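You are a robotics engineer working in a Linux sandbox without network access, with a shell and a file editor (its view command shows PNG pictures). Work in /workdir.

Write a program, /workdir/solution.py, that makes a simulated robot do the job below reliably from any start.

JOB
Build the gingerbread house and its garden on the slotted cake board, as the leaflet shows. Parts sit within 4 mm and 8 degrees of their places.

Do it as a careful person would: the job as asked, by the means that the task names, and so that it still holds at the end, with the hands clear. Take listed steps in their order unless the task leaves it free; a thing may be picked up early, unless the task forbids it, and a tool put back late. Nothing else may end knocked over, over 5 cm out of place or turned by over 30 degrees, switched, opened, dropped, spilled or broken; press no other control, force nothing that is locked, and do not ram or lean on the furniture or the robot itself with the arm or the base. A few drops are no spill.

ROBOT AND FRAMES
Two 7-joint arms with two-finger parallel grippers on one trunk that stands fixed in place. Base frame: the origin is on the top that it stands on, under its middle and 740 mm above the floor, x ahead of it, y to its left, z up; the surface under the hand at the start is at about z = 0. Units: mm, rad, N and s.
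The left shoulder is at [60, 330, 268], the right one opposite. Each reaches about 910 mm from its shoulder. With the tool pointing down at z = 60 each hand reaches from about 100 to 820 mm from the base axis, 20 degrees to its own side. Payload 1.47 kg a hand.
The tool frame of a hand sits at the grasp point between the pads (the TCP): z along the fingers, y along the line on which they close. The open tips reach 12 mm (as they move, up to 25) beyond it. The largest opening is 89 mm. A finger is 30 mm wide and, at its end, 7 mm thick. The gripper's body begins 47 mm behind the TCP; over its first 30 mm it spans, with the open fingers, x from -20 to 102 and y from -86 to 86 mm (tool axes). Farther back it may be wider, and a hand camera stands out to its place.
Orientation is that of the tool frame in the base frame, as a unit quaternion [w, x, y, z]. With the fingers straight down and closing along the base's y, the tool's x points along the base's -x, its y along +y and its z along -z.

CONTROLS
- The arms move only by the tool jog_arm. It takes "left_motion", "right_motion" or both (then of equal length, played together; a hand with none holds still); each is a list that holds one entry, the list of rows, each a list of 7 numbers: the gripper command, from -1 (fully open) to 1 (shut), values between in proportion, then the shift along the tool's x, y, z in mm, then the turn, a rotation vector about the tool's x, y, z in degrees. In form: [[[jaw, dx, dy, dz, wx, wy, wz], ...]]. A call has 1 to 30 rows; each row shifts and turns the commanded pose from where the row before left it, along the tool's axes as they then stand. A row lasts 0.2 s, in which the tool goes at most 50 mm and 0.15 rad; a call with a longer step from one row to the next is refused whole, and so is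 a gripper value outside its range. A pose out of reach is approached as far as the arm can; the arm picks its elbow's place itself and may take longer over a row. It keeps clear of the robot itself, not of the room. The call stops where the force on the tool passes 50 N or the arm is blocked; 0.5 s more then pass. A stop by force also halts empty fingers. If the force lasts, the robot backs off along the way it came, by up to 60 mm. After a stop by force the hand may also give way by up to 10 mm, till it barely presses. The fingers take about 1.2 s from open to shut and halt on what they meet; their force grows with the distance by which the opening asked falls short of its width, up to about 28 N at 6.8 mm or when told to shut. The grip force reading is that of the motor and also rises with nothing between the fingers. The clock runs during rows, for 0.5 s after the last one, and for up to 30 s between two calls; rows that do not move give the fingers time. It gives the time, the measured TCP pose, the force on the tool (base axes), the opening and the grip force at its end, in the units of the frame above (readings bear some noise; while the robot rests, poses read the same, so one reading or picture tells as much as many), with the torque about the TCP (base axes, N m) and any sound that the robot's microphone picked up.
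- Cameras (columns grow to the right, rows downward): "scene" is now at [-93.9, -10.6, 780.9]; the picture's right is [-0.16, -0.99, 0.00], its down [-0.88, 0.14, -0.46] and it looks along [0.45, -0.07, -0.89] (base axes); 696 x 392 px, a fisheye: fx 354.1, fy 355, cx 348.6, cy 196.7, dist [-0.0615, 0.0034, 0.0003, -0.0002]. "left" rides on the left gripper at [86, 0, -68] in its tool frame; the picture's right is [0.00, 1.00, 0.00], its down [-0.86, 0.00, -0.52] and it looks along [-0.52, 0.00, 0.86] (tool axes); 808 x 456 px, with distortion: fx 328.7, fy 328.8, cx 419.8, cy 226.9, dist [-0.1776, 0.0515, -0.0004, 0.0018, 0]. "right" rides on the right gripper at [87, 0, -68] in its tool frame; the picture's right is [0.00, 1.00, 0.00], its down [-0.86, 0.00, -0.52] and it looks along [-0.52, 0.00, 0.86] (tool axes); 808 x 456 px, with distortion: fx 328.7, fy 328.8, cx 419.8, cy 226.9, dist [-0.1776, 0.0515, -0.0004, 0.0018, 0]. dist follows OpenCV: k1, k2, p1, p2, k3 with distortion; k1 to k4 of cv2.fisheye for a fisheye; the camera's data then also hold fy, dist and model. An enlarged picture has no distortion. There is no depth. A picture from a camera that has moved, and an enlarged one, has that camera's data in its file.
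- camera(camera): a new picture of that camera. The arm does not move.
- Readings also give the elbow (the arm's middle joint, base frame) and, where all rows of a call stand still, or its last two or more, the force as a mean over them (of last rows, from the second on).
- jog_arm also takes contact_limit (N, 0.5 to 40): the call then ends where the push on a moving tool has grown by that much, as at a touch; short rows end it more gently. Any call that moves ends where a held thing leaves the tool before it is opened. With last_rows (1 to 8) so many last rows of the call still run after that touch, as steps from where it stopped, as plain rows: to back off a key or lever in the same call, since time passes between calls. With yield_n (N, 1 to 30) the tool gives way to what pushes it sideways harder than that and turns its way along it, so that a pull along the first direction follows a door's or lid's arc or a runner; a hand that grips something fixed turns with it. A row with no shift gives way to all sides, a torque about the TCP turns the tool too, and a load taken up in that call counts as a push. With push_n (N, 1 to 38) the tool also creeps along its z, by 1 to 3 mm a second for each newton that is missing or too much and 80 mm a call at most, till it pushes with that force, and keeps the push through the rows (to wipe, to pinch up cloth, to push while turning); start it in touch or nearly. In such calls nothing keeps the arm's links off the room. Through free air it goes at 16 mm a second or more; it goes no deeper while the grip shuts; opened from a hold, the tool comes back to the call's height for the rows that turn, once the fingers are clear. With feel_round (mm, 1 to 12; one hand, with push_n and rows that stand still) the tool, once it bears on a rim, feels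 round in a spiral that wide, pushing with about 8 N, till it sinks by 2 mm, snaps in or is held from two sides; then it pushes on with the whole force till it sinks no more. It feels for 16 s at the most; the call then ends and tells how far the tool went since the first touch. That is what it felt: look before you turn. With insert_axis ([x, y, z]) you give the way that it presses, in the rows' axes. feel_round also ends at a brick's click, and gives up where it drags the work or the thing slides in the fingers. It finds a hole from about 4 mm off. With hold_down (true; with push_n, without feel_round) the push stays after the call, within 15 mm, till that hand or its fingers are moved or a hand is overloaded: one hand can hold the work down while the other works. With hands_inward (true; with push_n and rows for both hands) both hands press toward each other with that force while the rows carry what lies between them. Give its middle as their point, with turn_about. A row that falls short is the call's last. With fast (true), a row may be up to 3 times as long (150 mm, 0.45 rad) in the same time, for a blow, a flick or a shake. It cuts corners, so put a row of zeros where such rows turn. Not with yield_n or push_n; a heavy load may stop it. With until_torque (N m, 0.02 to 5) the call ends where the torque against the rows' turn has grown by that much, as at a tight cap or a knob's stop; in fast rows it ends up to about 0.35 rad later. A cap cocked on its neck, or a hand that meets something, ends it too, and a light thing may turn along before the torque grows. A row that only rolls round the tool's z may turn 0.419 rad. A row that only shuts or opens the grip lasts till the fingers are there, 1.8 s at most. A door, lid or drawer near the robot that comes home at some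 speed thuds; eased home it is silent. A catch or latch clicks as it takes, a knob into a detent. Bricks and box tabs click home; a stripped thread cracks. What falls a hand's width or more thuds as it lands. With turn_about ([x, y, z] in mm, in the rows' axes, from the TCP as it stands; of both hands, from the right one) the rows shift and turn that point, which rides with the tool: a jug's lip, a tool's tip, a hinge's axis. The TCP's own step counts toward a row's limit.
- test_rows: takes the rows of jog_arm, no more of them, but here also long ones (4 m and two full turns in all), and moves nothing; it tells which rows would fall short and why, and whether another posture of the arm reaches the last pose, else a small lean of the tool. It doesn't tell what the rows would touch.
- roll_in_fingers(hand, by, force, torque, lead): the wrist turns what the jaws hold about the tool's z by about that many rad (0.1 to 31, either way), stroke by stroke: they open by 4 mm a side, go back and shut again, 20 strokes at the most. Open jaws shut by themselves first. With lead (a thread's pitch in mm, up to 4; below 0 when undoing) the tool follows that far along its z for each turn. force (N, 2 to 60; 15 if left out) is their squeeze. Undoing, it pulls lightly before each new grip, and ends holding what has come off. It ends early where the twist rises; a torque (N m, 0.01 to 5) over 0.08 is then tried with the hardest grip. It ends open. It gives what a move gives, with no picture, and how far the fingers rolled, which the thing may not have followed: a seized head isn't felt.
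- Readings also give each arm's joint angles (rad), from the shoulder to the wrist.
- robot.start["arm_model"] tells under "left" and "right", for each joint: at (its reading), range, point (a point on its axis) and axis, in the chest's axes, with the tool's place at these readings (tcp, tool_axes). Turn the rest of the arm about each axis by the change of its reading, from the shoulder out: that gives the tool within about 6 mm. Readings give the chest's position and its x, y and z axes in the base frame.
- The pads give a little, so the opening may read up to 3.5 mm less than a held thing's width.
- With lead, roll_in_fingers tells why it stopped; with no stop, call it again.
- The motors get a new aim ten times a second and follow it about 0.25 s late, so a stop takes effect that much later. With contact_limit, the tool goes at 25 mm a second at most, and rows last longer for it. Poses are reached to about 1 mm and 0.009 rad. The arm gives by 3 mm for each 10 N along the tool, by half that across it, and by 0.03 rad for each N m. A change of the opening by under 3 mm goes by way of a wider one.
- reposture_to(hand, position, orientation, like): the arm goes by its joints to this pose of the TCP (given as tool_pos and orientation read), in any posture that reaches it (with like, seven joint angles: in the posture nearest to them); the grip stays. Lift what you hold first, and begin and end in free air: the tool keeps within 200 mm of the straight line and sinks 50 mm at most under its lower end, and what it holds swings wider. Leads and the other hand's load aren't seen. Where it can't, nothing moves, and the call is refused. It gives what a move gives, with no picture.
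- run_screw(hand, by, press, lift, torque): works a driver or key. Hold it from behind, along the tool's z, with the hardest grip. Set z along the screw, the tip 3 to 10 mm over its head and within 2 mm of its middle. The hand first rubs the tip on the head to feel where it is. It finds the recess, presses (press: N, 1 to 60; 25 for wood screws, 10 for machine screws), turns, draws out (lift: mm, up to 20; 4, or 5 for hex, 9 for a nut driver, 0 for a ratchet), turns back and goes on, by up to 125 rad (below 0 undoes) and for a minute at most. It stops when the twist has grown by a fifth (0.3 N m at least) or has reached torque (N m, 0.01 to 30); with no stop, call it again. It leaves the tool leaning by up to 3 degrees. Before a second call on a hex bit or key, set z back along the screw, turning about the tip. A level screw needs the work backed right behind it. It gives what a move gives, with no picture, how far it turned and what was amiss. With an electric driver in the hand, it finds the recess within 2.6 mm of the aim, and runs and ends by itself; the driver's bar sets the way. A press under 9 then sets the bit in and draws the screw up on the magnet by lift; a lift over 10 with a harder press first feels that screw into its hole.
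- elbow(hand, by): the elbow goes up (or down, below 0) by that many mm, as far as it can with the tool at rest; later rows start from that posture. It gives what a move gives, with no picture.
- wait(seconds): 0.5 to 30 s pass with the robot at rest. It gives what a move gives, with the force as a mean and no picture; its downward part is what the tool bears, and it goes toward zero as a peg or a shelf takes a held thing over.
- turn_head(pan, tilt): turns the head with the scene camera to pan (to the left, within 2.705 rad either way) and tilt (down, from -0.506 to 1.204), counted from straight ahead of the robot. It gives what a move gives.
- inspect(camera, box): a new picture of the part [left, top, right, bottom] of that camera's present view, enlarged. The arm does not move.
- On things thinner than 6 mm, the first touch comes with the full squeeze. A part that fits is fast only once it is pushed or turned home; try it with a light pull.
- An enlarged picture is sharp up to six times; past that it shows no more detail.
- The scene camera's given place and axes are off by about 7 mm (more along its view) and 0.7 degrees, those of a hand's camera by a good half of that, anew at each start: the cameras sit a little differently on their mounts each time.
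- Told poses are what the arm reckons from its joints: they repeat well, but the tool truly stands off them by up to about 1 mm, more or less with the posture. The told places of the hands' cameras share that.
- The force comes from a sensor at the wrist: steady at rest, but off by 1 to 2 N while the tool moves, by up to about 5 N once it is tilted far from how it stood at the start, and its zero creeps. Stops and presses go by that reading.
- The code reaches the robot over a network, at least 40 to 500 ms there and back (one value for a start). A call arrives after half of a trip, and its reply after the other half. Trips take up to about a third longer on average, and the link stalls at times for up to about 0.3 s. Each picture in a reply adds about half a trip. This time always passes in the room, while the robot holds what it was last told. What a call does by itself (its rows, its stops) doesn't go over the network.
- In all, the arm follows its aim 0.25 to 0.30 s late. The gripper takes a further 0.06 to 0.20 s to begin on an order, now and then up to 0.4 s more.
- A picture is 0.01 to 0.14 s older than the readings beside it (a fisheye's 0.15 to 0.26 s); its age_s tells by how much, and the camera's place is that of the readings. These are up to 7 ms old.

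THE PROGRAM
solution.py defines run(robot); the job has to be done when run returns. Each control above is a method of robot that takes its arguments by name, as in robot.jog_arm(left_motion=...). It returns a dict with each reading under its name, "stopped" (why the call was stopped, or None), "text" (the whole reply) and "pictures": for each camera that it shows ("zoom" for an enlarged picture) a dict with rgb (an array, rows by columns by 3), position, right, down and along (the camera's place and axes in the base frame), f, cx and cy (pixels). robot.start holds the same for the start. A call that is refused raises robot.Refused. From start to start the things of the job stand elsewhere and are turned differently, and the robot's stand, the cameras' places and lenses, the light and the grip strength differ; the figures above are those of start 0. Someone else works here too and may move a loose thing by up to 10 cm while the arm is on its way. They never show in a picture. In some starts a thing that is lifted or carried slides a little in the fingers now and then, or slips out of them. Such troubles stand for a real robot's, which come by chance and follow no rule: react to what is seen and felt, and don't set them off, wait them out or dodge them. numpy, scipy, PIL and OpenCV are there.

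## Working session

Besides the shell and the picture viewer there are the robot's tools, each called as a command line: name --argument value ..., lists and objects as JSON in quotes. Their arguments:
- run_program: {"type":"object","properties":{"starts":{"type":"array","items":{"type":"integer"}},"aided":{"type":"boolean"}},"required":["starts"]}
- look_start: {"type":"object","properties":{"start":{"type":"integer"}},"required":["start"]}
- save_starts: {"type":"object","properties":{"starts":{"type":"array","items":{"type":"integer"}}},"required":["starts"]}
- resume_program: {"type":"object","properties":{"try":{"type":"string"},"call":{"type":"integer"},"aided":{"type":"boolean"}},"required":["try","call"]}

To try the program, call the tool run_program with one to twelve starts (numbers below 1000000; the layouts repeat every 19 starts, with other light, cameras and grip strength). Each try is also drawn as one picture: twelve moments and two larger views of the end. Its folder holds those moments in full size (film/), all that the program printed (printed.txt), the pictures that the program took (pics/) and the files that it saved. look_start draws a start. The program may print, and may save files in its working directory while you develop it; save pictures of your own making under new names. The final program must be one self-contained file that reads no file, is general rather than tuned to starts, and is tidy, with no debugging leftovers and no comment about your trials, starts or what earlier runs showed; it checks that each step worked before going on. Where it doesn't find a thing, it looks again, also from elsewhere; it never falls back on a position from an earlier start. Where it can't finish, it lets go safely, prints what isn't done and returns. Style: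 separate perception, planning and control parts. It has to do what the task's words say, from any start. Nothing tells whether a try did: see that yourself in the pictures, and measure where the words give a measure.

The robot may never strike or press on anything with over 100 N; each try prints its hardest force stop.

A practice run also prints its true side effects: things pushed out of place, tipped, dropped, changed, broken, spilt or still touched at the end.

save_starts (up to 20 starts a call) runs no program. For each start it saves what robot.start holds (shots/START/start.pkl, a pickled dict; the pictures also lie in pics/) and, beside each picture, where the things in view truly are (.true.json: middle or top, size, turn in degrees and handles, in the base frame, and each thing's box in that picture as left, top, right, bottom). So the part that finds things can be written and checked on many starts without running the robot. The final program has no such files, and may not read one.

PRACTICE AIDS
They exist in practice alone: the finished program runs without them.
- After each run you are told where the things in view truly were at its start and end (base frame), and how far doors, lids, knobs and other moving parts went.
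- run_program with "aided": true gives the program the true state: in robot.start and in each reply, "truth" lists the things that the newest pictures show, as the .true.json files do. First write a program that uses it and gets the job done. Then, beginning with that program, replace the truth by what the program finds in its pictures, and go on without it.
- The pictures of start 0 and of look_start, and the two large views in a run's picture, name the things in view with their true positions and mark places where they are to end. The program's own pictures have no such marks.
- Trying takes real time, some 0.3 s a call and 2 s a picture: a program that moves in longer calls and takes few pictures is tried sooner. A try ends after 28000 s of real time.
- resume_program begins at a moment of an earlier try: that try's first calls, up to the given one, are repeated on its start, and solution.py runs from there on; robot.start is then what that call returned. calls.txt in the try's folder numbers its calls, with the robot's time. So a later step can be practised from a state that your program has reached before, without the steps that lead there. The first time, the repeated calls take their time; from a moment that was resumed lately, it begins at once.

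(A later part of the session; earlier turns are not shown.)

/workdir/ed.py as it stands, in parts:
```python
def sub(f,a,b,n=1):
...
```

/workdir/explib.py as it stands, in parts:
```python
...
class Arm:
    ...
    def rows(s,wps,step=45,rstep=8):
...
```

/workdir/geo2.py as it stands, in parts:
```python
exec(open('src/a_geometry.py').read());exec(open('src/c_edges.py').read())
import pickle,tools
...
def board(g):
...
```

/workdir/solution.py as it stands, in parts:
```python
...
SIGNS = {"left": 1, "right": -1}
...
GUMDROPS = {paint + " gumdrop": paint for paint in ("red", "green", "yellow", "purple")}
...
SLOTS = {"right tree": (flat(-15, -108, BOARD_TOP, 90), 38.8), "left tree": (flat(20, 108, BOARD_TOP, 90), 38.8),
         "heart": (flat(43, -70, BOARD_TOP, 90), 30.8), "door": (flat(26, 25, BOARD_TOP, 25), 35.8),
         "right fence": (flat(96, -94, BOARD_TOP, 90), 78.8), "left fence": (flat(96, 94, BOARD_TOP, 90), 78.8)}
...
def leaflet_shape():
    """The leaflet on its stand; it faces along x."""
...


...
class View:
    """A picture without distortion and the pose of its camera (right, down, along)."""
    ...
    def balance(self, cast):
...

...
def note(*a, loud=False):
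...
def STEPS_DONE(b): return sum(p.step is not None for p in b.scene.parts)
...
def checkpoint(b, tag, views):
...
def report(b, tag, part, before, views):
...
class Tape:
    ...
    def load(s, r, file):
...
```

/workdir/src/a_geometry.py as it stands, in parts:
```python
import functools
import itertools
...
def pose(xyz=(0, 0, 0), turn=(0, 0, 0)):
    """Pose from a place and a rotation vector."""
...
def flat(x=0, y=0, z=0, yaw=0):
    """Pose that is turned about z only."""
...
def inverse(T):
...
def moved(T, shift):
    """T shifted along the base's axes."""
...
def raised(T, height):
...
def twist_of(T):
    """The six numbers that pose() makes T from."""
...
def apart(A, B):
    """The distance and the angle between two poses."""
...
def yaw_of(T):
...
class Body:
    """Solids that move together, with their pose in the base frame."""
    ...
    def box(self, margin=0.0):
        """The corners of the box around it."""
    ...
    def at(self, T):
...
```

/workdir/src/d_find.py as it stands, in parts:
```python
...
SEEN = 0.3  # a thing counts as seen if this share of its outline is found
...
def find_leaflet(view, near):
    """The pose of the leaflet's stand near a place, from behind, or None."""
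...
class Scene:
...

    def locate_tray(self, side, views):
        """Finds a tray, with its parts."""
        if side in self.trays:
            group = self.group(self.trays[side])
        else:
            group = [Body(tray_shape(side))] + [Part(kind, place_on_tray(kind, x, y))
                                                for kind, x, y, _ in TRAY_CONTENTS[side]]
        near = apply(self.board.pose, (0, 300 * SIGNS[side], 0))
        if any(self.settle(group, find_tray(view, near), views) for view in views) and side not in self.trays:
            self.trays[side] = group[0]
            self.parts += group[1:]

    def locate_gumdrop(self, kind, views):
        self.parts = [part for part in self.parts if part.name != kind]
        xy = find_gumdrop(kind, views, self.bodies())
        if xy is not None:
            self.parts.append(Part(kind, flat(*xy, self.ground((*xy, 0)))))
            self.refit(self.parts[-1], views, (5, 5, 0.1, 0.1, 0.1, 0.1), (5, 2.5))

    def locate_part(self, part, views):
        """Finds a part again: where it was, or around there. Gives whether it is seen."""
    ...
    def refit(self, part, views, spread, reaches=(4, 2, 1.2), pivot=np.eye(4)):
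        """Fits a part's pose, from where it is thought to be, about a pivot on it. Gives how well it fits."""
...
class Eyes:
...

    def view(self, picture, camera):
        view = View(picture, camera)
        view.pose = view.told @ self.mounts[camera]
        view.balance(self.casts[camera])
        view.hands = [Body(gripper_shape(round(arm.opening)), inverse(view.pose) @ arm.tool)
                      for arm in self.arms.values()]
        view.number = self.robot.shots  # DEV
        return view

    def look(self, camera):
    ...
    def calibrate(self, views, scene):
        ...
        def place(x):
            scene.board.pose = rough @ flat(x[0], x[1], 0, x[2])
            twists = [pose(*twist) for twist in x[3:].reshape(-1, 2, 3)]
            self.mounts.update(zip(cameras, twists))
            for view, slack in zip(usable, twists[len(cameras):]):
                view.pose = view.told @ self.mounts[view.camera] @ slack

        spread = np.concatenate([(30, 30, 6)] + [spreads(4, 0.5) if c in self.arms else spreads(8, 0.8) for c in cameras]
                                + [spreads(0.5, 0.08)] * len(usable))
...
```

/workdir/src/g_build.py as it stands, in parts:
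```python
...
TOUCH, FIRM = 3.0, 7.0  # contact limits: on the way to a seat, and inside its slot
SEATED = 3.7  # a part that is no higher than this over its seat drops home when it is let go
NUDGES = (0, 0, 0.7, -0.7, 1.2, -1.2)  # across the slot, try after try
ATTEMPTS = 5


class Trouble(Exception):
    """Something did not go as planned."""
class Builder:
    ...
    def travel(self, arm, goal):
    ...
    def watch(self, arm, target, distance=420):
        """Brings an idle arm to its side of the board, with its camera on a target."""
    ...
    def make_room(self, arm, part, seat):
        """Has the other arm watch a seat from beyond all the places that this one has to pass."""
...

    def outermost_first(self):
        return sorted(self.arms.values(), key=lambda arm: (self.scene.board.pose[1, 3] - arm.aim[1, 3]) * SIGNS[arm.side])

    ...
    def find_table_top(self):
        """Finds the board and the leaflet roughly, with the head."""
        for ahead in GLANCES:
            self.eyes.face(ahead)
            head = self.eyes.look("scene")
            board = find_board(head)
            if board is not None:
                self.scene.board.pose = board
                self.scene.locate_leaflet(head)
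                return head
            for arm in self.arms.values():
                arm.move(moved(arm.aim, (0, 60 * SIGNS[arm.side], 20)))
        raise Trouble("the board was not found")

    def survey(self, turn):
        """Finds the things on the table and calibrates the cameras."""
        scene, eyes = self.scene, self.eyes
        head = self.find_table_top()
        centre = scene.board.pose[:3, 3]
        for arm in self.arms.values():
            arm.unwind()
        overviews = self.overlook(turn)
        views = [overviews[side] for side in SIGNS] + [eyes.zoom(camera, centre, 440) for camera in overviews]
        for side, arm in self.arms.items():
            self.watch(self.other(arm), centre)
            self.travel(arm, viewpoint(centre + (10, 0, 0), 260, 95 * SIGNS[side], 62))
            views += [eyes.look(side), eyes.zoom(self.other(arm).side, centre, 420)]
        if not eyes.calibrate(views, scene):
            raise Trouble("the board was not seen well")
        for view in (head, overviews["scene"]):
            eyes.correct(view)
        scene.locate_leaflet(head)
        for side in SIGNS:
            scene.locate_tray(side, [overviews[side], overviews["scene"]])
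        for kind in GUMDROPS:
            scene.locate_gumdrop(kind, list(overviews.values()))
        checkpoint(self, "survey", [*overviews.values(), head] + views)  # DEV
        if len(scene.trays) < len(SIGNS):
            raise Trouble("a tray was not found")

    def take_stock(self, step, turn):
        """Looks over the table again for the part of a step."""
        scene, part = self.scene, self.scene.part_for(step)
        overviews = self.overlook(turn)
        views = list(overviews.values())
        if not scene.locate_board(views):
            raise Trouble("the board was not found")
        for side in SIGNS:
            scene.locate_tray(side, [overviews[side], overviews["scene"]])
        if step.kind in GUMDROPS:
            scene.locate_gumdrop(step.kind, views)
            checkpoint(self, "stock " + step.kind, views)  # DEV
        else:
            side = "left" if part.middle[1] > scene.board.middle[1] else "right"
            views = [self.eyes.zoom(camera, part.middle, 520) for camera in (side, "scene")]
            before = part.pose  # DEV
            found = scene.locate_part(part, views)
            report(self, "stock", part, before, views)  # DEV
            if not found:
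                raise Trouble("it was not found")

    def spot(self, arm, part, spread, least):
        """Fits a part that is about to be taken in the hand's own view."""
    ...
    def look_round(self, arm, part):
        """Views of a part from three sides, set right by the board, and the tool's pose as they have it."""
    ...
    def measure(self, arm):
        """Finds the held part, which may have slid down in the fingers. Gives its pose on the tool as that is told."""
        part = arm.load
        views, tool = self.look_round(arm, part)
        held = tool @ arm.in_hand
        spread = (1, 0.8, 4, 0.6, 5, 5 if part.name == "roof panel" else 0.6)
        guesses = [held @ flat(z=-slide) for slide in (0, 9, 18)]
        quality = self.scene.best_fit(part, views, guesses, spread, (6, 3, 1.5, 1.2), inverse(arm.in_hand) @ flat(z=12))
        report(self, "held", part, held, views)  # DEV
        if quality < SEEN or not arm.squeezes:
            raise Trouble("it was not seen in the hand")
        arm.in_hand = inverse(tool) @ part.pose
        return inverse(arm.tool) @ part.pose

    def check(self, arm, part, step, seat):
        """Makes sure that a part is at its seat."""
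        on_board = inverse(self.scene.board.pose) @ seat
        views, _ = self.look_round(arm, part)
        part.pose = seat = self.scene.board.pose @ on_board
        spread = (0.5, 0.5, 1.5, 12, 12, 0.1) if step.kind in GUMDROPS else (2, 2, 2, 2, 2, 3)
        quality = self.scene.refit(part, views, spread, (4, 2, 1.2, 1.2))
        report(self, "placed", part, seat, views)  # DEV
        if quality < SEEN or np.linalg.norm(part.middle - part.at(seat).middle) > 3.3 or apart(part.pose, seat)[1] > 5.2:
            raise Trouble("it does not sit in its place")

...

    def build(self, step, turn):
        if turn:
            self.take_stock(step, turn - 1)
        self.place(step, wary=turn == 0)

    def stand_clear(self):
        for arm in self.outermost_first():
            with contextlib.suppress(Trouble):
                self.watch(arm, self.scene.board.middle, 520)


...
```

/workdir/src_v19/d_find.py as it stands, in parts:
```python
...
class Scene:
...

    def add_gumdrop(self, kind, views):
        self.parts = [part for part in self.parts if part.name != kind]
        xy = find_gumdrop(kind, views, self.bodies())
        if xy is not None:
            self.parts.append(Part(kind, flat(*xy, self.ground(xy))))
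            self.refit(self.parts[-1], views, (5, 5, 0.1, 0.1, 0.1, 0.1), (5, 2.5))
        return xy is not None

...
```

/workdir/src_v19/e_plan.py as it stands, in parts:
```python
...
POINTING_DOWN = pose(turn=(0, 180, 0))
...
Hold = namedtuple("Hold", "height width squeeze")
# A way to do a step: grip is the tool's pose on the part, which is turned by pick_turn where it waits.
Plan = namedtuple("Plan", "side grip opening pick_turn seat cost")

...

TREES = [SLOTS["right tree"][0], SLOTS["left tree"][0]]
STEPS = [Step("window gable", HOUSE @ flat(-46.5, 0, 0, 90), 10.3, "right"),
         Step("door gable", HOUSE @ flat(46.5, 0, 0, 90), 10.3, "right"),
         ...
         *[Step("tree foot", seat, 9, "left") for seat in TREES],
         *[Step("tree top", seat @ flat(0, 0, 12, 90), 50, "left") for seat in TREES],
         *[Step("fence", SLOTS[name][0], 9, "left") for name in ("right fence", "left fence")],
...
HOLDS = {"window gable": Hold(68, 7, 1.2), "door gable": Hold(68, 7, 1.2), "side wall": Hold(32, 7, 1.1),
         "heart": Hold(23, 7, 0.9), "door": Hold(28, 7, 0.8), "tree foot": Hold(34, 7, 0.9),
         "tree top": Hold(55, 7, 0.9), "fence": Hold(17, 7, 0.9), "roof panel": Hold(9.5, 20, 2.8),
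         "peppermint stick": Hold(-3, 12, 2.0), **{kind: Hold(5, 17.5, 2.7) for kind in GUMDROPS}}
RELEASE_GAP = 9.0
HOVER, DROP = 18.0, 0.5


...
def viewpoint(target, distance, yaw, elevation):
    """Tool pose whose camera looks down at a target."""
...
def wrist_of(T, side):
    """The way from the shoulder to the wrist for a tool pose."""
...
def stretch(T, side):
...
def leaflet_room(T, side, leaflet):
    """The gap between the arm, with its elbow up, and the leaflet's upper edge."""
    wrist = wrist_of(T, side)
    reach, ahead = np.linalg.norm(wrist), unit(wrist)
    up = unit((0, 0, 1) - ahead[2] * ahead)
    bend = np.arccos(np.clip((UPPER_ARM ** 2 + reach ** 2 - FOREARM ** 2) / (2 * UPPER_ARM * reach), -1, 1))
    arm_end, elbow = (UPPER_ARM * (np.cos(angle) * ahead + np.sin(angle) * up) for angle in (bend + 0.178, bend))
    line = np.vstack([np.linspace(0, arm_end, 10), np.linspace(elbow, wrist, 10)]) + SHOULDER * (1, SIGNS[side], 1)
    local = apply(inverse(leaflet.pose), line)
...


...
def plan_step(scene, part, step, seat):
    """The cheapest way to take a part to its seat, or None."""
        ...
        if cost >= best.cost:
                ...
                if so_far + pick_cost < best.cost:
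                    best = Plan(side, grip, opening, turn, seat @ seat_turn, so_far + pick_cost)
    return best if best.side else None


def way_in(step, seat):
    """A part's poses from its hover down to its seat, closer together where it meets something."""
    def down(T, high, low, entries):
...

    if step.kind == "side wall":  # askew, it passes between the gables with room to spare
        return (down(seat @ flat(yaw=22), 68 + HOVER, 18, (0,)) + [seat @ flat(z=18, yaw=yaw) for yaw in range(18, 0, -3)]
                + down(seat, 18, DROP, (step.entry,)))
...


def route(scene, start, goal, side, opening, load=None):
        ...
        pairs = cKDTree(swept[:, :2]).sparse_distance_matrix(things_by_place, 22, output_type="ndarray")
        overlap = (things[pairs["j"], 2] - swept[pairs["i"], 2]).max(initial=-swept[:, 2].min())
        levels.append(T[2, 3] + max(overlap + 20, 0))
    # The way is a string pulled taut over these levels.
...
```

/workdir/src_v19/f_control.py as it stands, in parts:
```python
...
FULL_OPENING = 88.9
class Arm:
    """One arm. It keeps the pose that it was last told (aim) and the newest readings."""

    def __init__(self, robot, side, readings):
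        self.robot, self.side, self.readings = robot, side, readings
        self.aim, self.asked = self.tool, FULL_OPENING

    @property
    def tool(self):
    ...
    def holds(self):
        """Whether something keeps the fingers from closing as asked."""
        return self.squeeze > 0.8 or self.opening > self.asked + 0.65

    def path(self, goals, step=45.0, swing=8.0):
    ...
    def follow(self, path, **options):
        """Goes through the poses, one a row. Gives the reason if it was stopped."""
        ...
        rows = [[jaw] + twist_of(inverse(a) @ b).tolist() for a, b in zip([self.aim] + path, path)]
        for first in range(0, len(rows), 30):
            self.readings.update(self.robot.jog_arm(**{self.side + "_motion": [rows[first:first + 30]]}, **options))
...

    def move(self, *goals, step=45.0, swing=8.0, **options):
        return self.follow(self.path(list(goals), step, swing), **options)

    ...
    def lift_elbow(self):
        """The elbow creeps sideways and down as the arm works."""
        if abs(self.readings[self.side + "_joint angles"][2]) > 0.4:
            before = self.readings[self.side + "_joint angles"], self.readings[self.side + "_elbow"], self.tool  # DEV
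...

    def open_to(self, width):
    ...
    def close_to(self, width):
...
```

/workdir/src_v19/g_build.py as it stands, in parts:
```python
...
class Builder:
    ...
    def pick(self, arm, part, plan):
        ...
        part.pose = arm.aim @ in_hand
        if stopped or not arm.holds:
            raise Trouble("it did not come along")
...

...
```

```bash
cd /workdir && cat > e1.py <<'E'
from ed import sub
s=open('src/g_build.py').read()
a=s.index('    def check(self');b=s.index('    def build(self')
s=s[:a]+'''    def check(self, arm, part, anchor, on_anchor):
        """Makes sure that a part is at its seat."""
        part.pose = anchor.pose @ on_anchor
        views, _ = self.look_round(arm, part)
        part.pose = seat = anchor.pose @ on_anchor
        spread = (0.5, 0.5, 1.5, 12, 12, 0.1) if part.name in GUMDROPS else (2, 2, 2, 2, 2, 3)
        quality = self.scene.refit(part, views, spread, (4, 2, 1.2, 1.2))
        report(self, "placed", part, seat, views)  # DEV
        if quality < SEEN or np.linalg.norm(part.middle - part.at(seat).middle) > 3.3 or apart(part.pose, seat)[1] > 5.2:
            raise Trouble("it does not sit in its place")

    # ---- handling ----

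    def approach(self, part, step, seat):
        """Plans a step, brings the hand over the part and looks at it from there."""
        plan = plan_step(self.scene, part, step, seat)
        if plan is None:
            raise Trouble("it is out of reach")
        note("plan", plan.side, "grip", twist_of(plan.grip @ POINTING_DOWN), "open", plan.opening, "cost", plan.cost)  # DEV
        arm = self.arms[plan.side]
        part.pose = part.pose @ plan.pick_turn
        self.make_room(arm, part, seat)
        arm.asked = plan.opening
        self.travel(arm, part.pose @ flat(z=overlap(part) + 35) @ plan.grip)
        arm.lift_elbow()
        self.make_room(arm, part, seat)
        self.spot(arm, part, (3, 3, 0.3, 0.1, 0.1, 0.1) if step.kind in GUMDROPS else (2, 2, 0.3, 1, 0.3, 2), SEEN)
        return plan

    def pick(self, arm, part, plan, least):
        """Takes the part and lifts it a little."""
        hold, goal = HOLDS[part.name], part.pose @ plan.grip
        arm.move(part.pose @ flat(z=overlap(part) + 8) @ plan.grip)
        stopped = arm.move(goal, step=5, contact_limit=TOUCH)
        note("down", stopped and "STOPPED", arm.tool[:3, 3] - goal[:3, 3], arm.force)  # DEV
        if stopped and apart(arm.tool, goal)[0] > 3:
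            raise Trouble("the fingers met something")
        self.spot(arm, part, (1.5, 1.5, 0.3, 0.1, 0.1, 0.1), least)
        for extra in np.arange(8) * 0.1:
            arm.close_to(hold.width - hold.squeeze - extra)
            note("grip", arm.asked, arm.opening, arm.squeeze, arm.force)  # DEV
            if arm.squeeze > 1.5:
                break
            arm.open_to(plan.opening)
        else:
            raise Trouble("the fingers closed on nothing")
        x, _, z = (plan.grip @ inverse(arm.tool) @ part.pose)[:3, 3]
        arm.load, arm.in_hand = part, inverse(plan.grip) @ flat(x, 0, z)
        if arm.move(moved(arm.aim, 12 * part.pose[:3, 2]), step=4) or not arm.holds:
            raise Trouble("it did not come along")

    def hover(self, arm, step, anchor, on_anchor):
        """Brings the held part over a seat on another body and measures it there."""
        for _ in range(3):
            seat = anchor.pose @ on_anchor
            goal = way_in(step, seat)[0] @ inverse(arm.in_hand)
            if max(apart(arm.aim, goal)) > 8:
                self.travel(arm, goal)
            on_tool = self.measure(arm)
            if apart(seat, anchor.pose @ on_anchor)[0] < 8:
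                return on_tool
        raise Trouble("its seat does not keep still")

    def lower(self, arm, step, anchor, on_anchor):
        """Lowers the held part into a seat on another body; where it sticks, it is drawn out for another try."""
        part = arm.load
        for nudge in NUDGES:
            on_tool = self.hover(arm, step, anchor, on_anchor)
            seat = anchor.pose @ on_anchor
            way = [T @ inverse(on_tool) for T in way_in(step, seat @ flat(y=nudge))]
            stopped = arm.follow(arm.path(way[:1], 4, 3) + way[1:], contact_limit=TOUCH)
            note("lower", stopped and "STOPPED", arm.tool[:3, 3] - way[-1][:3, 3], arm.force, "w", arm.opening)  # DEV
            if arm.holds and 3 < (arm.tool @ on_tool - seat)[2, 3] < step.entry - 1:
                stopped = arm.move(raised(arm.aim, way[-1][2, 3] - arm.aim[2, 3]), step=1.5, contact_limit=FIRM)
                note("push", stopped and "STOPPED", arm.tool[:3, 3] - way[-1][:3, 3], arm.force, "w", arm.opening)  # DEV
            if not arm.holds:
                raise Trouble("it slipped out")
            if (arm.tool @ on_tool - seat)[2, 3] < SEATED:
                self.measure(arm)
                if (part.box() - part.at(seat).box())[:, 2].max() < SEATED + 1.3:
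                    return
            arm.follow([T for T in way[::-1] if T[2, 3] > arm.aim[2, 3] - 0.1][::2] + way[:1])
        raise Trouble("it does not go into its seat")

    def put_back(self, arm, step, home):
        """Returns the held part to where it stood, or at least sets it down."""
        try:
            self.lower(arm, step, arm.load.at(home), np.eye(4))
        except Trouble:
            if arm.holds:
                arm.move(raised(arm.aim, -arm.load.box()[:, 2].min()), step=5, contact_limit=TOUCH)

    def let_go(self, arm, part):
        """Opens the fingers a little and draws them off a part."""
        arm.load = None
        arm.open_to(max(arm.asked, HOLDS[part.name].width + RELEASE_GAP))
        clear = moved(arm.aim, part.pose[:3, 2] * (overlap(part) + 5))
        arm.follow(arm.path([clear], 10) + [raised(clear, 30)])

    def build(self, step, turn):
        """One attempt at a step. All but the first begin with a new look over the table."""
        if turn or part_for(self.scene, step) is None:
            self.take_stock(step, turn)
        part = part_for(self.scene, step)
        anchor, on_anchor = seat_of(self.scene, step)
        plan = self.approach(part, step, anchor.pose @ on_anchor)
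        arm, home, on_anchor = self.arms[plan.side], part.pose, on_anchor @ plan.seat_turn
        try:
            self.pick(arm, part, plan, SEEN if turn else 0.6)
            self.lower(arm, step, anchor, on_anchor)
        except Trouble:
            checkpoint(self, "trouble%d" % STEPS_DONE(self), [self.eyes.look(c) for c in ("left", "right", "scene")])  # DEV
            if arm.holds:
                self.put_back(arm, step, home)
            raise
        finally:
            self.let_go(arm, part)
        self.check(arm, part, anchor, on_anchor)

'''+s[s.index('    def stand_clear'):]
s=s.replace('''    def outermost_first(self):
        return sorted(self.arms.values(), key=lambda arm: (self.scene.board.pose[1, 3] - arm.aim[1, 3]) * SIGNS[arm.side])''','''    def innermost_first(self):
        return sorted(self.arms.values(), key=lambda arm: (arm.aim - self.scene.board.pose)[1, 3] * SIGNS[arm.side])''').replace('outermost_first','innermost_first')
s=s.replace('''            for arm in self.arms.values():
                arm.move(moved(arm.aim, (0, 60 * SIGNS[arm.side], 20)))
''','''            for arm in self.innermost_first():
                self.watch(arm, ahead[:1] + (0, 50), 520)
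''')
s=s.replace('''ATTEMPTS = 5
''','''ATTEMPTS = 5
GLANCES = ((420, 40, 0), (500, 200, 0), (500, -150, 0))  # where the head looks for the board
STANDS = ((20, 220), (20, 220), (-50, 300), (50, 170))  # where the hands look down, from the board's middle
''')
s=s.replace('''            raise Trouble("a tray was not found")
''','''            raise Trouble("a tray was not found")
        if scene.leaflet is None and turn == 0:
            raise Trouble("the leaflet was not found")
''')
s=s.replace('self.scene.part_for(step)','part_for(self.scene, step)').replace('not arm.squeezes','not arm.holds')
s=s.replace('''            scene.locate_gumdrop(step.kind, views)
''','''            found = scene.locate_gumdrop(step.kind, views)
''').replace('''            if not found:
                raise Trouble("it was not found")''','''        if not found:
            raise Trouble("it was not found")''')
open('src/g_build.py','w').write(s)
sub('d_find.py','''(5, 5, 0.1, 0.1, 0.1, 0.1), (5, 2.5))
''','''(5, 5, 0.1, 0.1, 0.1, 0.1), (5, 2.5))
        return xy is not None
''')
sub('d_find.py','''    def locate_tray(self''','''    def locate_leaflet(self, view):
        found = find_leaflet(view, self.board.middle - (270, 0, 0))
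        note("leaflet", found is not None and (found[:2, 3], yaw_of(found)))  # DEV
        if found is not None:
            self.leaflet = Body(leaflet_shape(), found)

    def locate_tray(self''')
sub('d_find.py','''    def view(self, picture, camera):
        view = View(picture, camera)
        view.pose = view.told @ self.mounts[camera]
        view.balance(self.casts[camera])
''','''    def correct(self, view):
        view.pose = view.told @ self.mounts[view.camera]
        view.balance(self.casts[view.camera])

    def view(self, picture, camera):
        view = View(picture, camera)
        self.correct(view)
''')
sub('d_find.py','''            view.pose = view.told @ self.mounts[view.camera]
            view.balance(self.casts[view.camera])
        edges =''','''            self.correct(view)
        edges =''')
sub('a_geometry.py','import functools','import contextlib\nimport functools')
sub('f_control.py','''        self.aim, self.asked = self.tool, FULL_OPENING
''','''        self.aim, self.asked = self.tool, FULL_OPENING
        self.load, self.in_hand = None, None
''')
sub('f_control.py','''        """Whether something keeps the fingers from closing as asked."""
        return self.squeeze > 0.8 or self.opening > self.asked + 0.65''','''        return self.load is not None and self.squeeze > 0.8''')
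s=open('src/f_control.py').read()
a=s.index('        for first in range');b=s.index('    def move(')
s=s[:a]+'''        stopped = None
        for first in range(0, len(rows), 30):
            self.readings.update(self.robot.jog_arm(**{self.side + "_motion": [rows[first:first + 30]]}, **options))
            stopped = self.readings["stopped"]
            self.aim = self.tool if stopped else path[:first + 30][-1]
            if stopped:
                break
        self.miss = self.tool[:3, 3] - self.aim[:3, 3]  # DEV
        if np.linalg.norm(self.force) < 3:  # the arm's own aim drifts from the sum of the rows
            self.aim = moved(self.aim, 0.3 * (self.tool - self.aim)[:3, 3])
        if self.load:
            self.load.pose = self.aim @ self.in_hand
        if stopped and "left the tool" in stopped:
            self.load = None
        return stopped

'''+s[b:]
s=s.replace('[2]) > 0.4','[2]) > 0.8')
s=s.replace('''"""One arm. It keeps the pose that it was last told (aim) and the newest readings."""''','''"""One arm. It keeps the pose that it was last told (aim), the newest readings, and its load's pose in the hand."""''')
open('src/f_control.py','w').write(s)
sub('e_plan.py','''# A way to do a step: grip is the tool's pose on the part, which is turned by pick_turn where it waits.
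Plan = namedtuple("Plan", "side grip opening pick_turn seat cost")''','''# A way to do a step: grip is the tool's pose on the part, which counts as turned where it waits and at its seat.
Plan = namedtuple("Plan", "side grip opening pick_turn seat_turn cost")''')
sub('e_plan.py','turn, seat @ seat_turn, so_far','turn, seat_turn, so_far')
sub('e_plan.py','''HOVER, DROP = 18.0, 0.5
''','''HOVER, DROP = 26.0, 0.5
HEADROOM = 30.0  # under a carried part, which may slide down in the fingers


def part_for(scene, step):
    """The part that is set aside for a step; at first the nearest free one of its kind is chosen."""
    parts = [part for part in scene.parts if part.name == step.kind and (part.step is None or part.step is step)]
    if not parts:
        return None
    part = min(parts, key=lambda part: (part.step is None, apart(part.pose, scene.board.pose @ step.seat)[0]))
    part.step = step
    return part


def seat_of(scene, step):
    """The body that a step's part is set on, and its pose on that."""
    if step.kind != "tree top":
        return scene.board, step.seat
    feet = [part for part in scene.parts if part.name == "tree foot"]
    return min(feet, key=lambda foot: apart(foot.pose, scene.board.pose @ step.seat)[0]), TREE_TOP


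def overlap(part):
    """How far the fingers reach down over a part."""
    return part.high[2] - HOLDS[part.name].height
''')
sub('e_plan.py','''TREES = [SLOTS["right tree"][0], SLOTS["left tree"][0]]
''','''TREES, TREE_TOP = [SLOTS["right tree"][0], SLOTS["left tree"][0]], flat(0, 0, 12, 90)
''')
sub('e_plan.py','seat @ flat(0, 0, 12, 90), 50','seat @ TREE_TOP, 50')
sub('e_plan.py','''        overlap = (things[pairs["j"], 2] - swept[pairs["i"], 2]).max(initial=-swept[:, 2].min())
        levels.append(T[2, 3] + max(overlap + 20, 0))''','''        depth = (things[pairs["j"], 2] - swept[pairs["i"], 2]).max(initial=-swept[:, 2].min())
        levels.append(T[2, 3] + max(depth + HEADROOM, 0))''')
sub('e_plan.py','''    wrist = wrist_of(T, side)
    reach, ahead''','''    if leaflet is None:
        return np.inf
    wrist = wrist_of(T, side)
    reach, ahead''')
sub('e_plan.py','68 + HOVER, 18','60 + HOVER, 18')
E
python3 e1.py; sed -i 's/pl\.seat\b/(seat@pl.seat_turn)/g; s/add_gumdrop/locate_gumdrop/' t2.py; python3 build.py && python3 -m pyflakes solution.py; cat > t9.py <<'E'
from dev import *
for bx,by in ((580,-25),(535,-90),(455,72),(560,60)):
    for x,y in STANDS:
        print((bx,by),(x,y),[ (int(stretch(T,s)),T[:3,3].astype(int)) for s in SIGNS for T in [viewpoint(np.array([bx+x,by+y*SIGNS[s],0.]),430,180*SIGNS[s],78)]])
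E
python3 t9.py
```

```text
(580, -25) (20, 220) [(511, array([629, 195, 328])), (502, array([ 629, -245,  328]))]
(580, -25) (20, 220) [(511, array([629, 195, 328])), (502, array([ 629, -245,  328]))]
(580, -25) (-50, 300) [(441, array([559, 275, 328])), (439, array([ 559, -325,  328]))]
(580, -25) (50, 170) [(549, array([659, 145, 328])), (536, array([ 659, -195,  328]))]
(535, -90) (20, 220) [(494, array([584, 130, 328])), (459, array([ 584, -310,  328]))]
(535, -90) (20, 220) [(494, array([584, 130, 328])), (459, array([ 584, -310,  328]))]
(535, -90) (-50, 300) [(418, array([514, 210, 328])), (408, array([ 514, -390,  328]))]
(535, -90) (50, 170) [(536, array([614,  80, 328])), (488, array([ 614, -260,  328]))]
(455, 72) (20, 220) [(398, array([504, 292, 328])), (430, array([ 504, -148,  328]))]
(455, 72) (20, 220) [(398, array([504, 292, 328])), (430, array([ 504, -148,  328]))]
(455, 72) (-50, 300) [(350, array([434, 372, 328])), (360, array([ 434, -228,  328]))]
(455, 72) (50, 170) [(427, array([534, 242, 328])), (470, array([534, -98, 328]))]
(560, 60) (20, 220) [(481, array([609, 280, 328])), (504, array([ 609, -160,  328]))]
(560, 60) (20, 220) [(481, array([609, 280, 328])), (504, array([ 609, -160,  328]))]
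(560, 60) (-50, 300) [(424, array([539, 360, 328])), (431, array([ 539, -240,  328]))]
(560, 60) (50, 170) [(513, array([639, 230, 328])), (544, array([ 639, -110,  328]))]
python3.13: No module named pyflakes
```

run_program --starts '[1,6,10,8]' --aided true

```text
start 1: the program ran to its end; ended at 729 s after 460 calls; force stops 0; side effects: none; picture: runs/022_start1/film.png
truly, at the start (base frame, mm): slotted cake board middle [535.0, -40.0, 12.0], turned 90.0 degrees; gingerbread door gable middle [472.0, -338.0, 56.0], turned 94.0 degrees; gingerbread window gable middle [427.0, -340.0, 56.0], turned 94.0 degrees; gingerbread side wall middle [521.0, -391.0, 34.0], turned 94.0 degrees; gingerbread roof panel middle [621.0, -384.0, 15.0], turned 94.0 degrees; gingerbread tree foot middle [476.0, 199.0, 35.0], turned 93.0 degrees; gingerbread tree top middle [431.0, 197.0, 43.0], turned 93.0 degrees; gingerbread fence middle [521.0, 198.0, 23.0], turned 93.0 degrees; gingerbread side wall middle [514.0, -279.0, 34.0], turned 94.0 degrees; gingerbread roof panel middle [615.0, -273.0, 15.0], turned 94.0 degrees; gingerbread tree foot middle [470.0, 299.0, 35.0], turned 93.0 degrees; gingerbread tree top middle [425.0, 296.0, 43.0], turned 93.0 degrees; gingerbread fence middle [515.0, 306.0, 23.0], turned 93.0 degrees; gingerbread door middle [566.0, 205.0, 28.0], turned 93.0 degrees; gingerbread heart middle [560.0, 305.0, 27.0], turned 93.0 degrees; peppermint stick middle [611.0, 258.0, 17.0], turned 3.0 degrees
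truly, at the end (base frame, mm): slotted cake board middle [535.0, -40.0, 12.0], turned 90.0 degrees; gingerbread door gable middle [532.0, -40.0, 64.0], turned -90.0 degrees; gingerbread window gable middle [438.0, -40.0, 64.0], turned -90.0 degrees; gingerbread roof panel middle [486.0, -80.0, 101.0], turned 90.0 degrees; gingerbread tree foot middle [520.0, -148.0, 43.0], turned 90.0 degrees; gingerbread tree top middle [520.0, -148.0, 63.0], turned -179.0 degrees; gingerbread fence middle [631.0, -134.0, 31.0], turned 90.0 degrees; gingerbread side wall middle [485.0, -92.0, 42.0], turned 0.0 degrees; gingerbread roof panel middle [485.0, -1.0, 101.0], turned 90.0 degrees; gingerbread tree foot middle [555.0, 68.0, 43.0], turned 90.0 degrees; gingerbread tree top middle [556.0, 68.0, 63.0], turned -180.0 degrees; gingerbread fence middle [631.0, 54.0, 31.0], turned 90.0 degrees; gingerbread door middle [561.0, -15.0, 36.0], turned -155.0 degrees; gingerbread heart middle [578.0, -110.0, 35.0], turned 90.0 degrees; peppermint stick middle [485.0, -40.0, 126.0], turned 90.0 degrees; red gumdrop middle [598.0, -66.0, 22.0], turned 27.0 degrees
The house and its garden are built.

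start 6: the program ran to its end; ended at 751 s after 470 calls; force stops 0; side effects: none; picture: runs/022_start6/film.png
truly, at the start (base frame, mm): slotted cake board middle [499.0, 12.0, 12.0], turned 86.0 degrees; gingerbread door gable middle [423.0, -280.0, 56.0], turned 88.0 degrees; gingerbread window gable middle [378.0, -278.0, 56.0], turned 88.0 degrees; gingerbread side wall middle [466.0, -337.0, 34.0], turned 88.0 degrees; gingerbread roof panel middle [567.0, -340.0, 15.0], turned 88.0 degrees; gingerbread tree foot middle [435.0, 255.0, 35.0], turned 90.0 degrees; gingerbread tree top middle [390.0, 255.0, 43.0], turned 90.0 degrees; gingerbread fence middle [480.0, 251.0, 23.0], turned 90.0 degrees; gingerbread side wall middle [469.0, -225.0, 34.0], turned 88.0 degrees; gingerbread roof panel middle [570.0, -228.0, 15.0], turned 88.0 degrees; gingerbread tree foot middle [435.0, 355.0, 35.0], turned 90.0 degrees; gingerbread tree top middle [390.0, 355.0, 43.0], turned 90.0 degrees; gingerbread fence middle [480.0, 359.0, 23.0], turned 90.0 degrees; gingerbread door middle [525.0, 255.0, 28.0], turned 90.0 degrees; gingerbread heart middle [525.0, 355.0, 27.0], turned 90.0 degrees; peppermint stick middle [573.0, 305.0, 17.0], turned 1.0 degrees
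truly, at the end (base frame, mm): slotted cake board middle [499.0, 12.0, 12.0], turned 86.0 degrees; gingerbread door gable middle [495.0, 12.0, 64.0], turned 86.0 degrees; gingerbread window gable middle [402.0, 18.0, 64.0], turned 86.0 degrees; gingerbread roof panel middle [448.0, -24.0, 101.0], turned 86.0 degrees; gingerbread tree foot middle [476.0, -95.0, 43.0], turned 86.0 degrees; gingerbread tree top middle [476.0, -95.0, 63.0], turned 176.0 degrees; gingerbread fence middle [588.0, -89.0, 31.0], turned 86.0 degrees; gingerbread side wall middle [446.0, -37.0, 42.0], turned -4.0 degrees; gingerbread roof panel middle [454.0, 55.0, 101.0], turned 86.0 degrees; gingerbread tree foot middle [526.0, 118.0, 43.0], turned -94.0 degrees; gingerbread tree top middle [526.0, 118.0, 63.0], turned -4.0 degrees; gingerbread fence middle [600.0, 99.0, 31.0], turned -94.0 degrees; gingerbread door middle [527.0, 35.0, 36.0], turned -159.0 degrees; gingerbread heart middle [537.0, -61.0, 35.0], turned -94.0 degrees; peppermint stick middle [449.0, 15.0, 126.0], turned -94.0 degrees; red gumdrop middle [559.0, -18.0, 22.0], turned 175.0 degrees
RETRY it is not where it was
The house and its garden are built.

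start 10: the program ran to its end; ended at 848 s after 512 calls; force stops 0; side effects: none; picture: runs/022_start10/film.png
truly, at the start (base frame, mm): slotted cake board middle [580.0, -25.0, 12.0], turned 91.0 degrees; gingerbread door gable middle [481.0, -304.0, 56.0], turned 90.0 degrees; gingerbread window gable middle [436.0, -304.0, 56.0], turned 90.0 degrees; gingerbread side wall middle [526.0, -360.0, 34.0], turned 90.0 degrees; gingerbread roof panel middle [627.0, -359.0, 15.0], turned 90.0 degrees; gingerbread tree foot middle [485.0, 205.0, 35.0], turned 90.0 degrees; gingerbread tree top middle [440.0, 205.0, 43.0], turned 90.0 degrees; gingerbread fence middle [530.0, 201.0, 23.0], turned 90.0 degrees; gingerbread side wall middle [526.0, -248.0, 34.0], turned 90.0 degrees; gingerbread roof panel middle [627.0, -247.0, 15.0], turned 90.0 degrees; gingerbread tree foot middle [485.0, 305.0, 35.0], turned 90.0 degrees; gingerbread tree top middle [440.0, 305.0, 43.0], turned 90.0 degrees; gingerbread fence middle [530.0, 309.0, 23.0], turned 90.0 degrees; gingerbread door middle [575.0, 205.0, 28.0], turned 90.0 degrees; gingerbread heart middle [575.0, 305.0, 27.0], turned 90.0 degrees; peppermint stick middle [623.0, 255.0, 17.0], turned 0.0 degrees
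truly, at the end (base frame, mm): slotted cake board middle [580.0, -25.0, 12.0], turned 91.0 degrees; gingerbread door gable middle [576.0, -25.0, 64.0], turned 91.0 degrees; gingerbread window gable middle [483.0, -27.0, 64.0], turned 91.0 degrees; gingerbread roof panel middle [530.0, -66.0, 101.0], turned 91.0 degrees; gingerbread tree foot middle [567.0, -133.0, 43.0], turned 91.0 degrees; gingerbread tree top middle [567.0, -132.0, 63.0], turned -178.0 degrees; gingerbread fence middle [678.0, -116.0, 31.0], turned 91.0 degrees; gingerbread side wall middle [531.0, -77.0, 42.0], turned 1.0 degrees; gingerbread roof panel middle [528.0, 14.0, 101.0], turned 91.0 degrees; gingerbread tree foot middle [597.0, 84.0, 43.0], turned -88.0 degrees; gingerbread tree top middle [597.0, 85.0, 63.0], turned -178.0 degrees; gingerbread fence middle [673.0, 72.0, 31.0], turned 92.0 degrees; gingerbread door middle [605.0, 1.0, 36.0], turned -154.0 degrees; gingerbread heart middle [624.0, -94.0, 35.0], turned 91.0 degrees; peppermint stick middle [530.0, -26.0, 126.0], turned -89.0 degrees; red gumdrop middle [643.0, -49.0, 22.0], turned -17.0 degrees
RETRY it is not where it was
RETRY it is not where it was
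RETRY it is not where it was
RETRY it is not where it was
The house and its garden are built.

start 8: the program ran to its end; ended at 641 s after 475 calls; force stops 0; side effects: none; picture: runs/022_start8/film.png
truly, at the start (base frame, mm): slotted cake board middle [535.0, -90.0, 12.0], turned 90.0 degrees; gingerbread door gable middle [481.0, -386.0, 56.0], turned 88.0 degrees; gingerbread window gable middle [436.0, -385.0, 56.0], turned 88.0 degrees; gingerbread side wall middle [524.0, -444.0, 34.0], turned 88.0 degrees; gingerbread roof panel middle [625.0, -447.0, 15.0], turned 88.0 degrees; gingerbread tree foot middle [485.0, 155.0, 35.0], turned 90.0 degrees; gingerbread tree top middle [440.0, 155.0, 43.0], turned 90.0 degrees; gingerbread fence middle [530.0, 151.0, 23.0], turned 90.0 degrees; gingerbread side wall middle [528.0, -332.0, 34.0], turned 88.0 degrees; gingerbread roof panel middle [628.0, -335.0, 15.0], turned 88.0 degrees; gingerbread tree foot middle [485.0, 255.0, 35.0], turned 90.0 degrees; gingerbread tree top middle [440.0, 255.0, 43.0], turned 90.0 degrees; gingerbread fence middle [530.0, 259.0, 23.0], turned 90.0 degrees; gingerbread door middle [575.0, 155.0, 28.0], turned 90.0 degrees; gingerbread heart middle [575.0, 255.0, 27.0], turned 90.0 degrees; peppermint stick middle [623.0, 205.0, 17.0], turned 0.0 degrees
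truly, at the end (base frame, mm): slotted cake board middle [535.0, -90.0, 12.0], turned 90.0 degrees; gingerbread door gable middle [532.0, -90.0, 64.0], turned -90.0 degrees; gingerbread window gable middle [438.0, -90.0, 64.0], turned -90.0 degrees; gingerbread roof panel middle [486.0, -130.0, 101.0], turned 90.0 degrees; gingerbread tree foot middle [520.0, -198.0, 43.0], turned 90.0 degrees; gingerbread tree top middle [520.0, -198.0, 63.0], turned -180.0 degrees; gingerbread fence middle [631.0, -184.0, 31.0], turned 90.0 degrees; gingerbread side wall middle [485.0, -141.0, 42.0], turned 0.0 degrees; gingerbread roof panel middle [486.0, -50.0, 101.0], turned 90.0 degrees; gingerbread tree foot middle [555.0, 18.0, 43.0], turned 90.0 degrees; gingerbread tree top middle [555.0, 18.0, 63.0], turned 180.0 degrees; gingerbread fence middle [631.0, 4.0, 31.0], turned 90.0 degrees; gingerbread door middle [561.0, -65.0, 36.0], turned -155.0 degrees; gingerbread heart middle [578.0, -160.0, 35.0], turned 90.0 degrees; peppermint stick middle [486.0, -90.0, 126.0], turned -90.0 degrees; red gumdrop middle [598.0, -116.0, 22.0], turned -39.0 degrees
RETRY it is not where it was
The house and its garden are built.
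```

View /workdir/runs/022_start10/film.png

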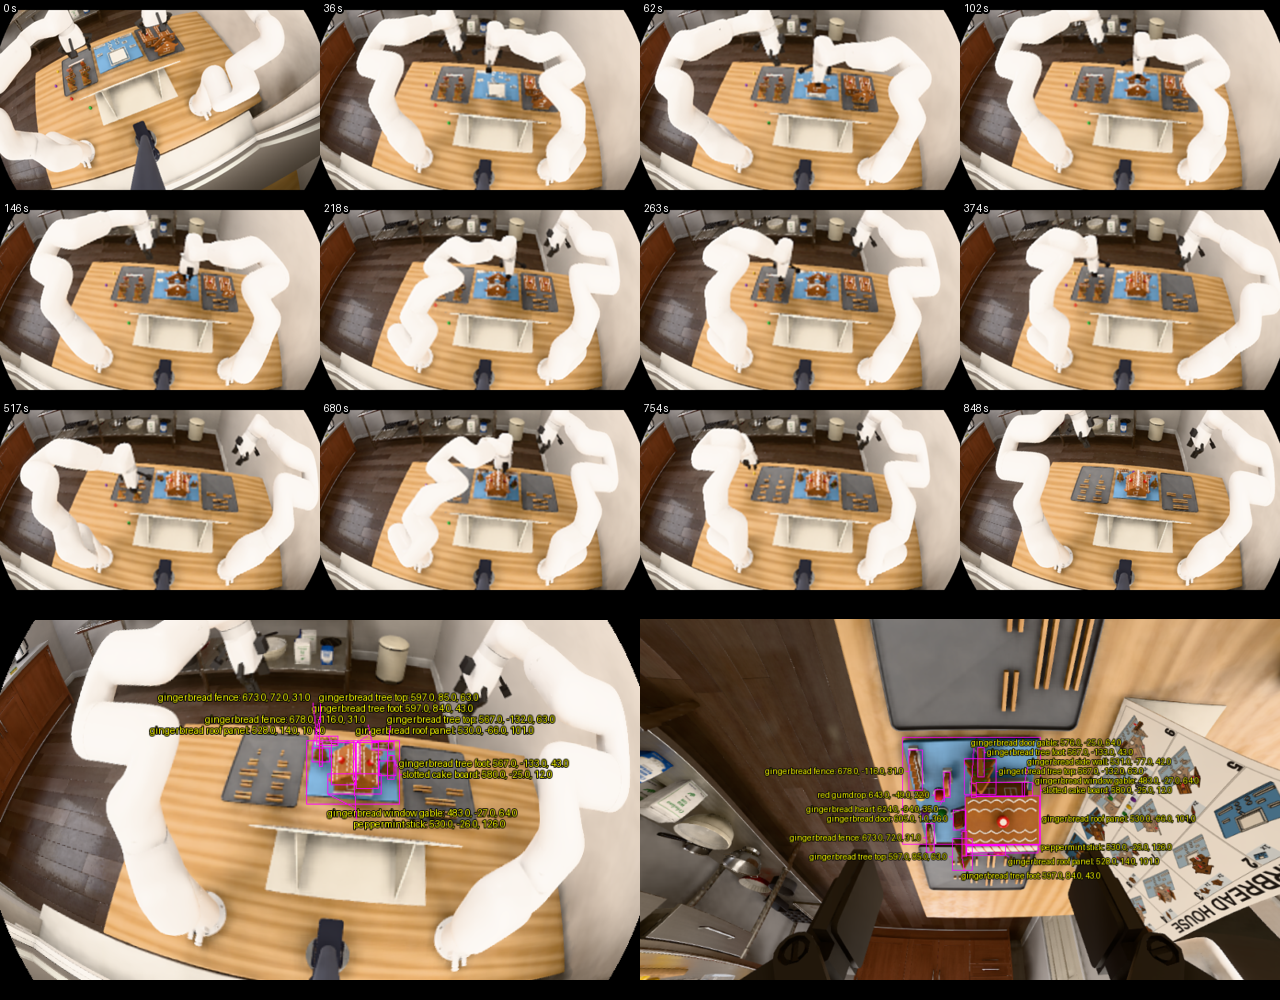

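```bash
cd /workdir; python3 st.py 022; cat > st2.py <<'E'
import glob,re,sys,collections
R=collections.defaultdict(list)
for f in sorted(sum((glob.glob(f'runs/{p}*/log.txt') for p in sys.argv[1:]),[])):
    kind=None;prev=''
    for l in open(f):
        if l.startswith('====='): kind=' '.join(l.split()[1:-1]);kind='gumdrop' if 'gumdrop' in kind else kind
        if l.startswith('pre') and prev.startswith('down'):
            q,n=re.search(r'agree \[\((.*?), (.*?)\)',l).groups();R[kind].append(f'{float(q):.1f}/{n}'.replace('0.','.'))
        prev=l
for k,v in R.items(): print(k,' '.join(v[:24]))
E
python3 st2.py 022; grep -h "^cpu" runs/022*/log.txt;  grep -c "^  guess" runs/022*/log.txt
```

```text
window gable 0.2 -0.1 S7.1 -0.3
door gable -0.0 0.1 0.2 S0.3
side wall -0.1 0.2 S7.7 0.7 -0.5 -0.1 S8.9,0.1 0.0
heart 0.4 1.1 -0.5 0.5
door 0.3 S7.2 -0.8 -0.2
roof panel -0.2 -0.1 -0.7 -0.2 0.2 0.1 -0.2 0.1
peppermint stick 0.1 0.5 0.4 1.3
tree foot -0.5 -0.2 0.3 0.0 -0.5 S6.4 0.9 0.4
tree top 0.1 0.2 -0.4 0.0 -0.1 -0.1 0.8 0.8
fence 0.5 0.7 -0.3 0.6 -0.8 -0.6 S6.4 -0.2
gumdrop S2.1,0.1 S1.1 0.3 0.3 2.0 0.9 S2.3,-0.3 -0.3 0.2 S1.2 0.4 0.2 -0.5 -0.1 -0.8 -0.3
window gable .9/142 .9/142 .9/88 .9/142
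door gable 1.0/142 1.0/142 .9/89 1.0/142
side wall .8/196 .8/200 .9/197 .7/200 .9/107 .8/111 .8/197 .8/200
heart .8/40 .7/40 .6/44 .7/69 .8/64
door .8/53 .5/82 .4/90 .9/49 .5/85 .7/86
roof panel .9/175 .9/175 1.0/177 .9/176 1.0/211 .9/178 .9/177 .9/177
peppermint stick .7/138 .7/141 .7/144 .7/144
tree foot .8/82 .9/78 .8/82 .8/85 .8/83 1.0/113 1.0/111 1.0/112
tree top .8/116 1.0/80 .6/77 .6/112 .7/83 .8/120 .8/82 .8/117 .9/115
fence .8/118 .8/72 .7/77 .7/73 .8/63 .9/69 1.0/132 .7/112
gumdrop 1.0/46 1.0/46 1.0/46 1.0/40 .8/46 .8/50 .5/46 1.0/45 1.0/46 1.0/46 1.0/46 .8/46 .8/46 1.0/46 1.0/46 .9/46
cpu 76.41 calls 461 shots 223
cpu 84.42 calls 513 shots 251
cpu 78.45 calls 471 shots 230
cpu 78.11 calls 476 shots 233
runs/022_start1/log.txt:49
runs/022_start10/log.txt:56
runs/022_start6/log.txt:53
runs/022_start8/log.txt:56
```

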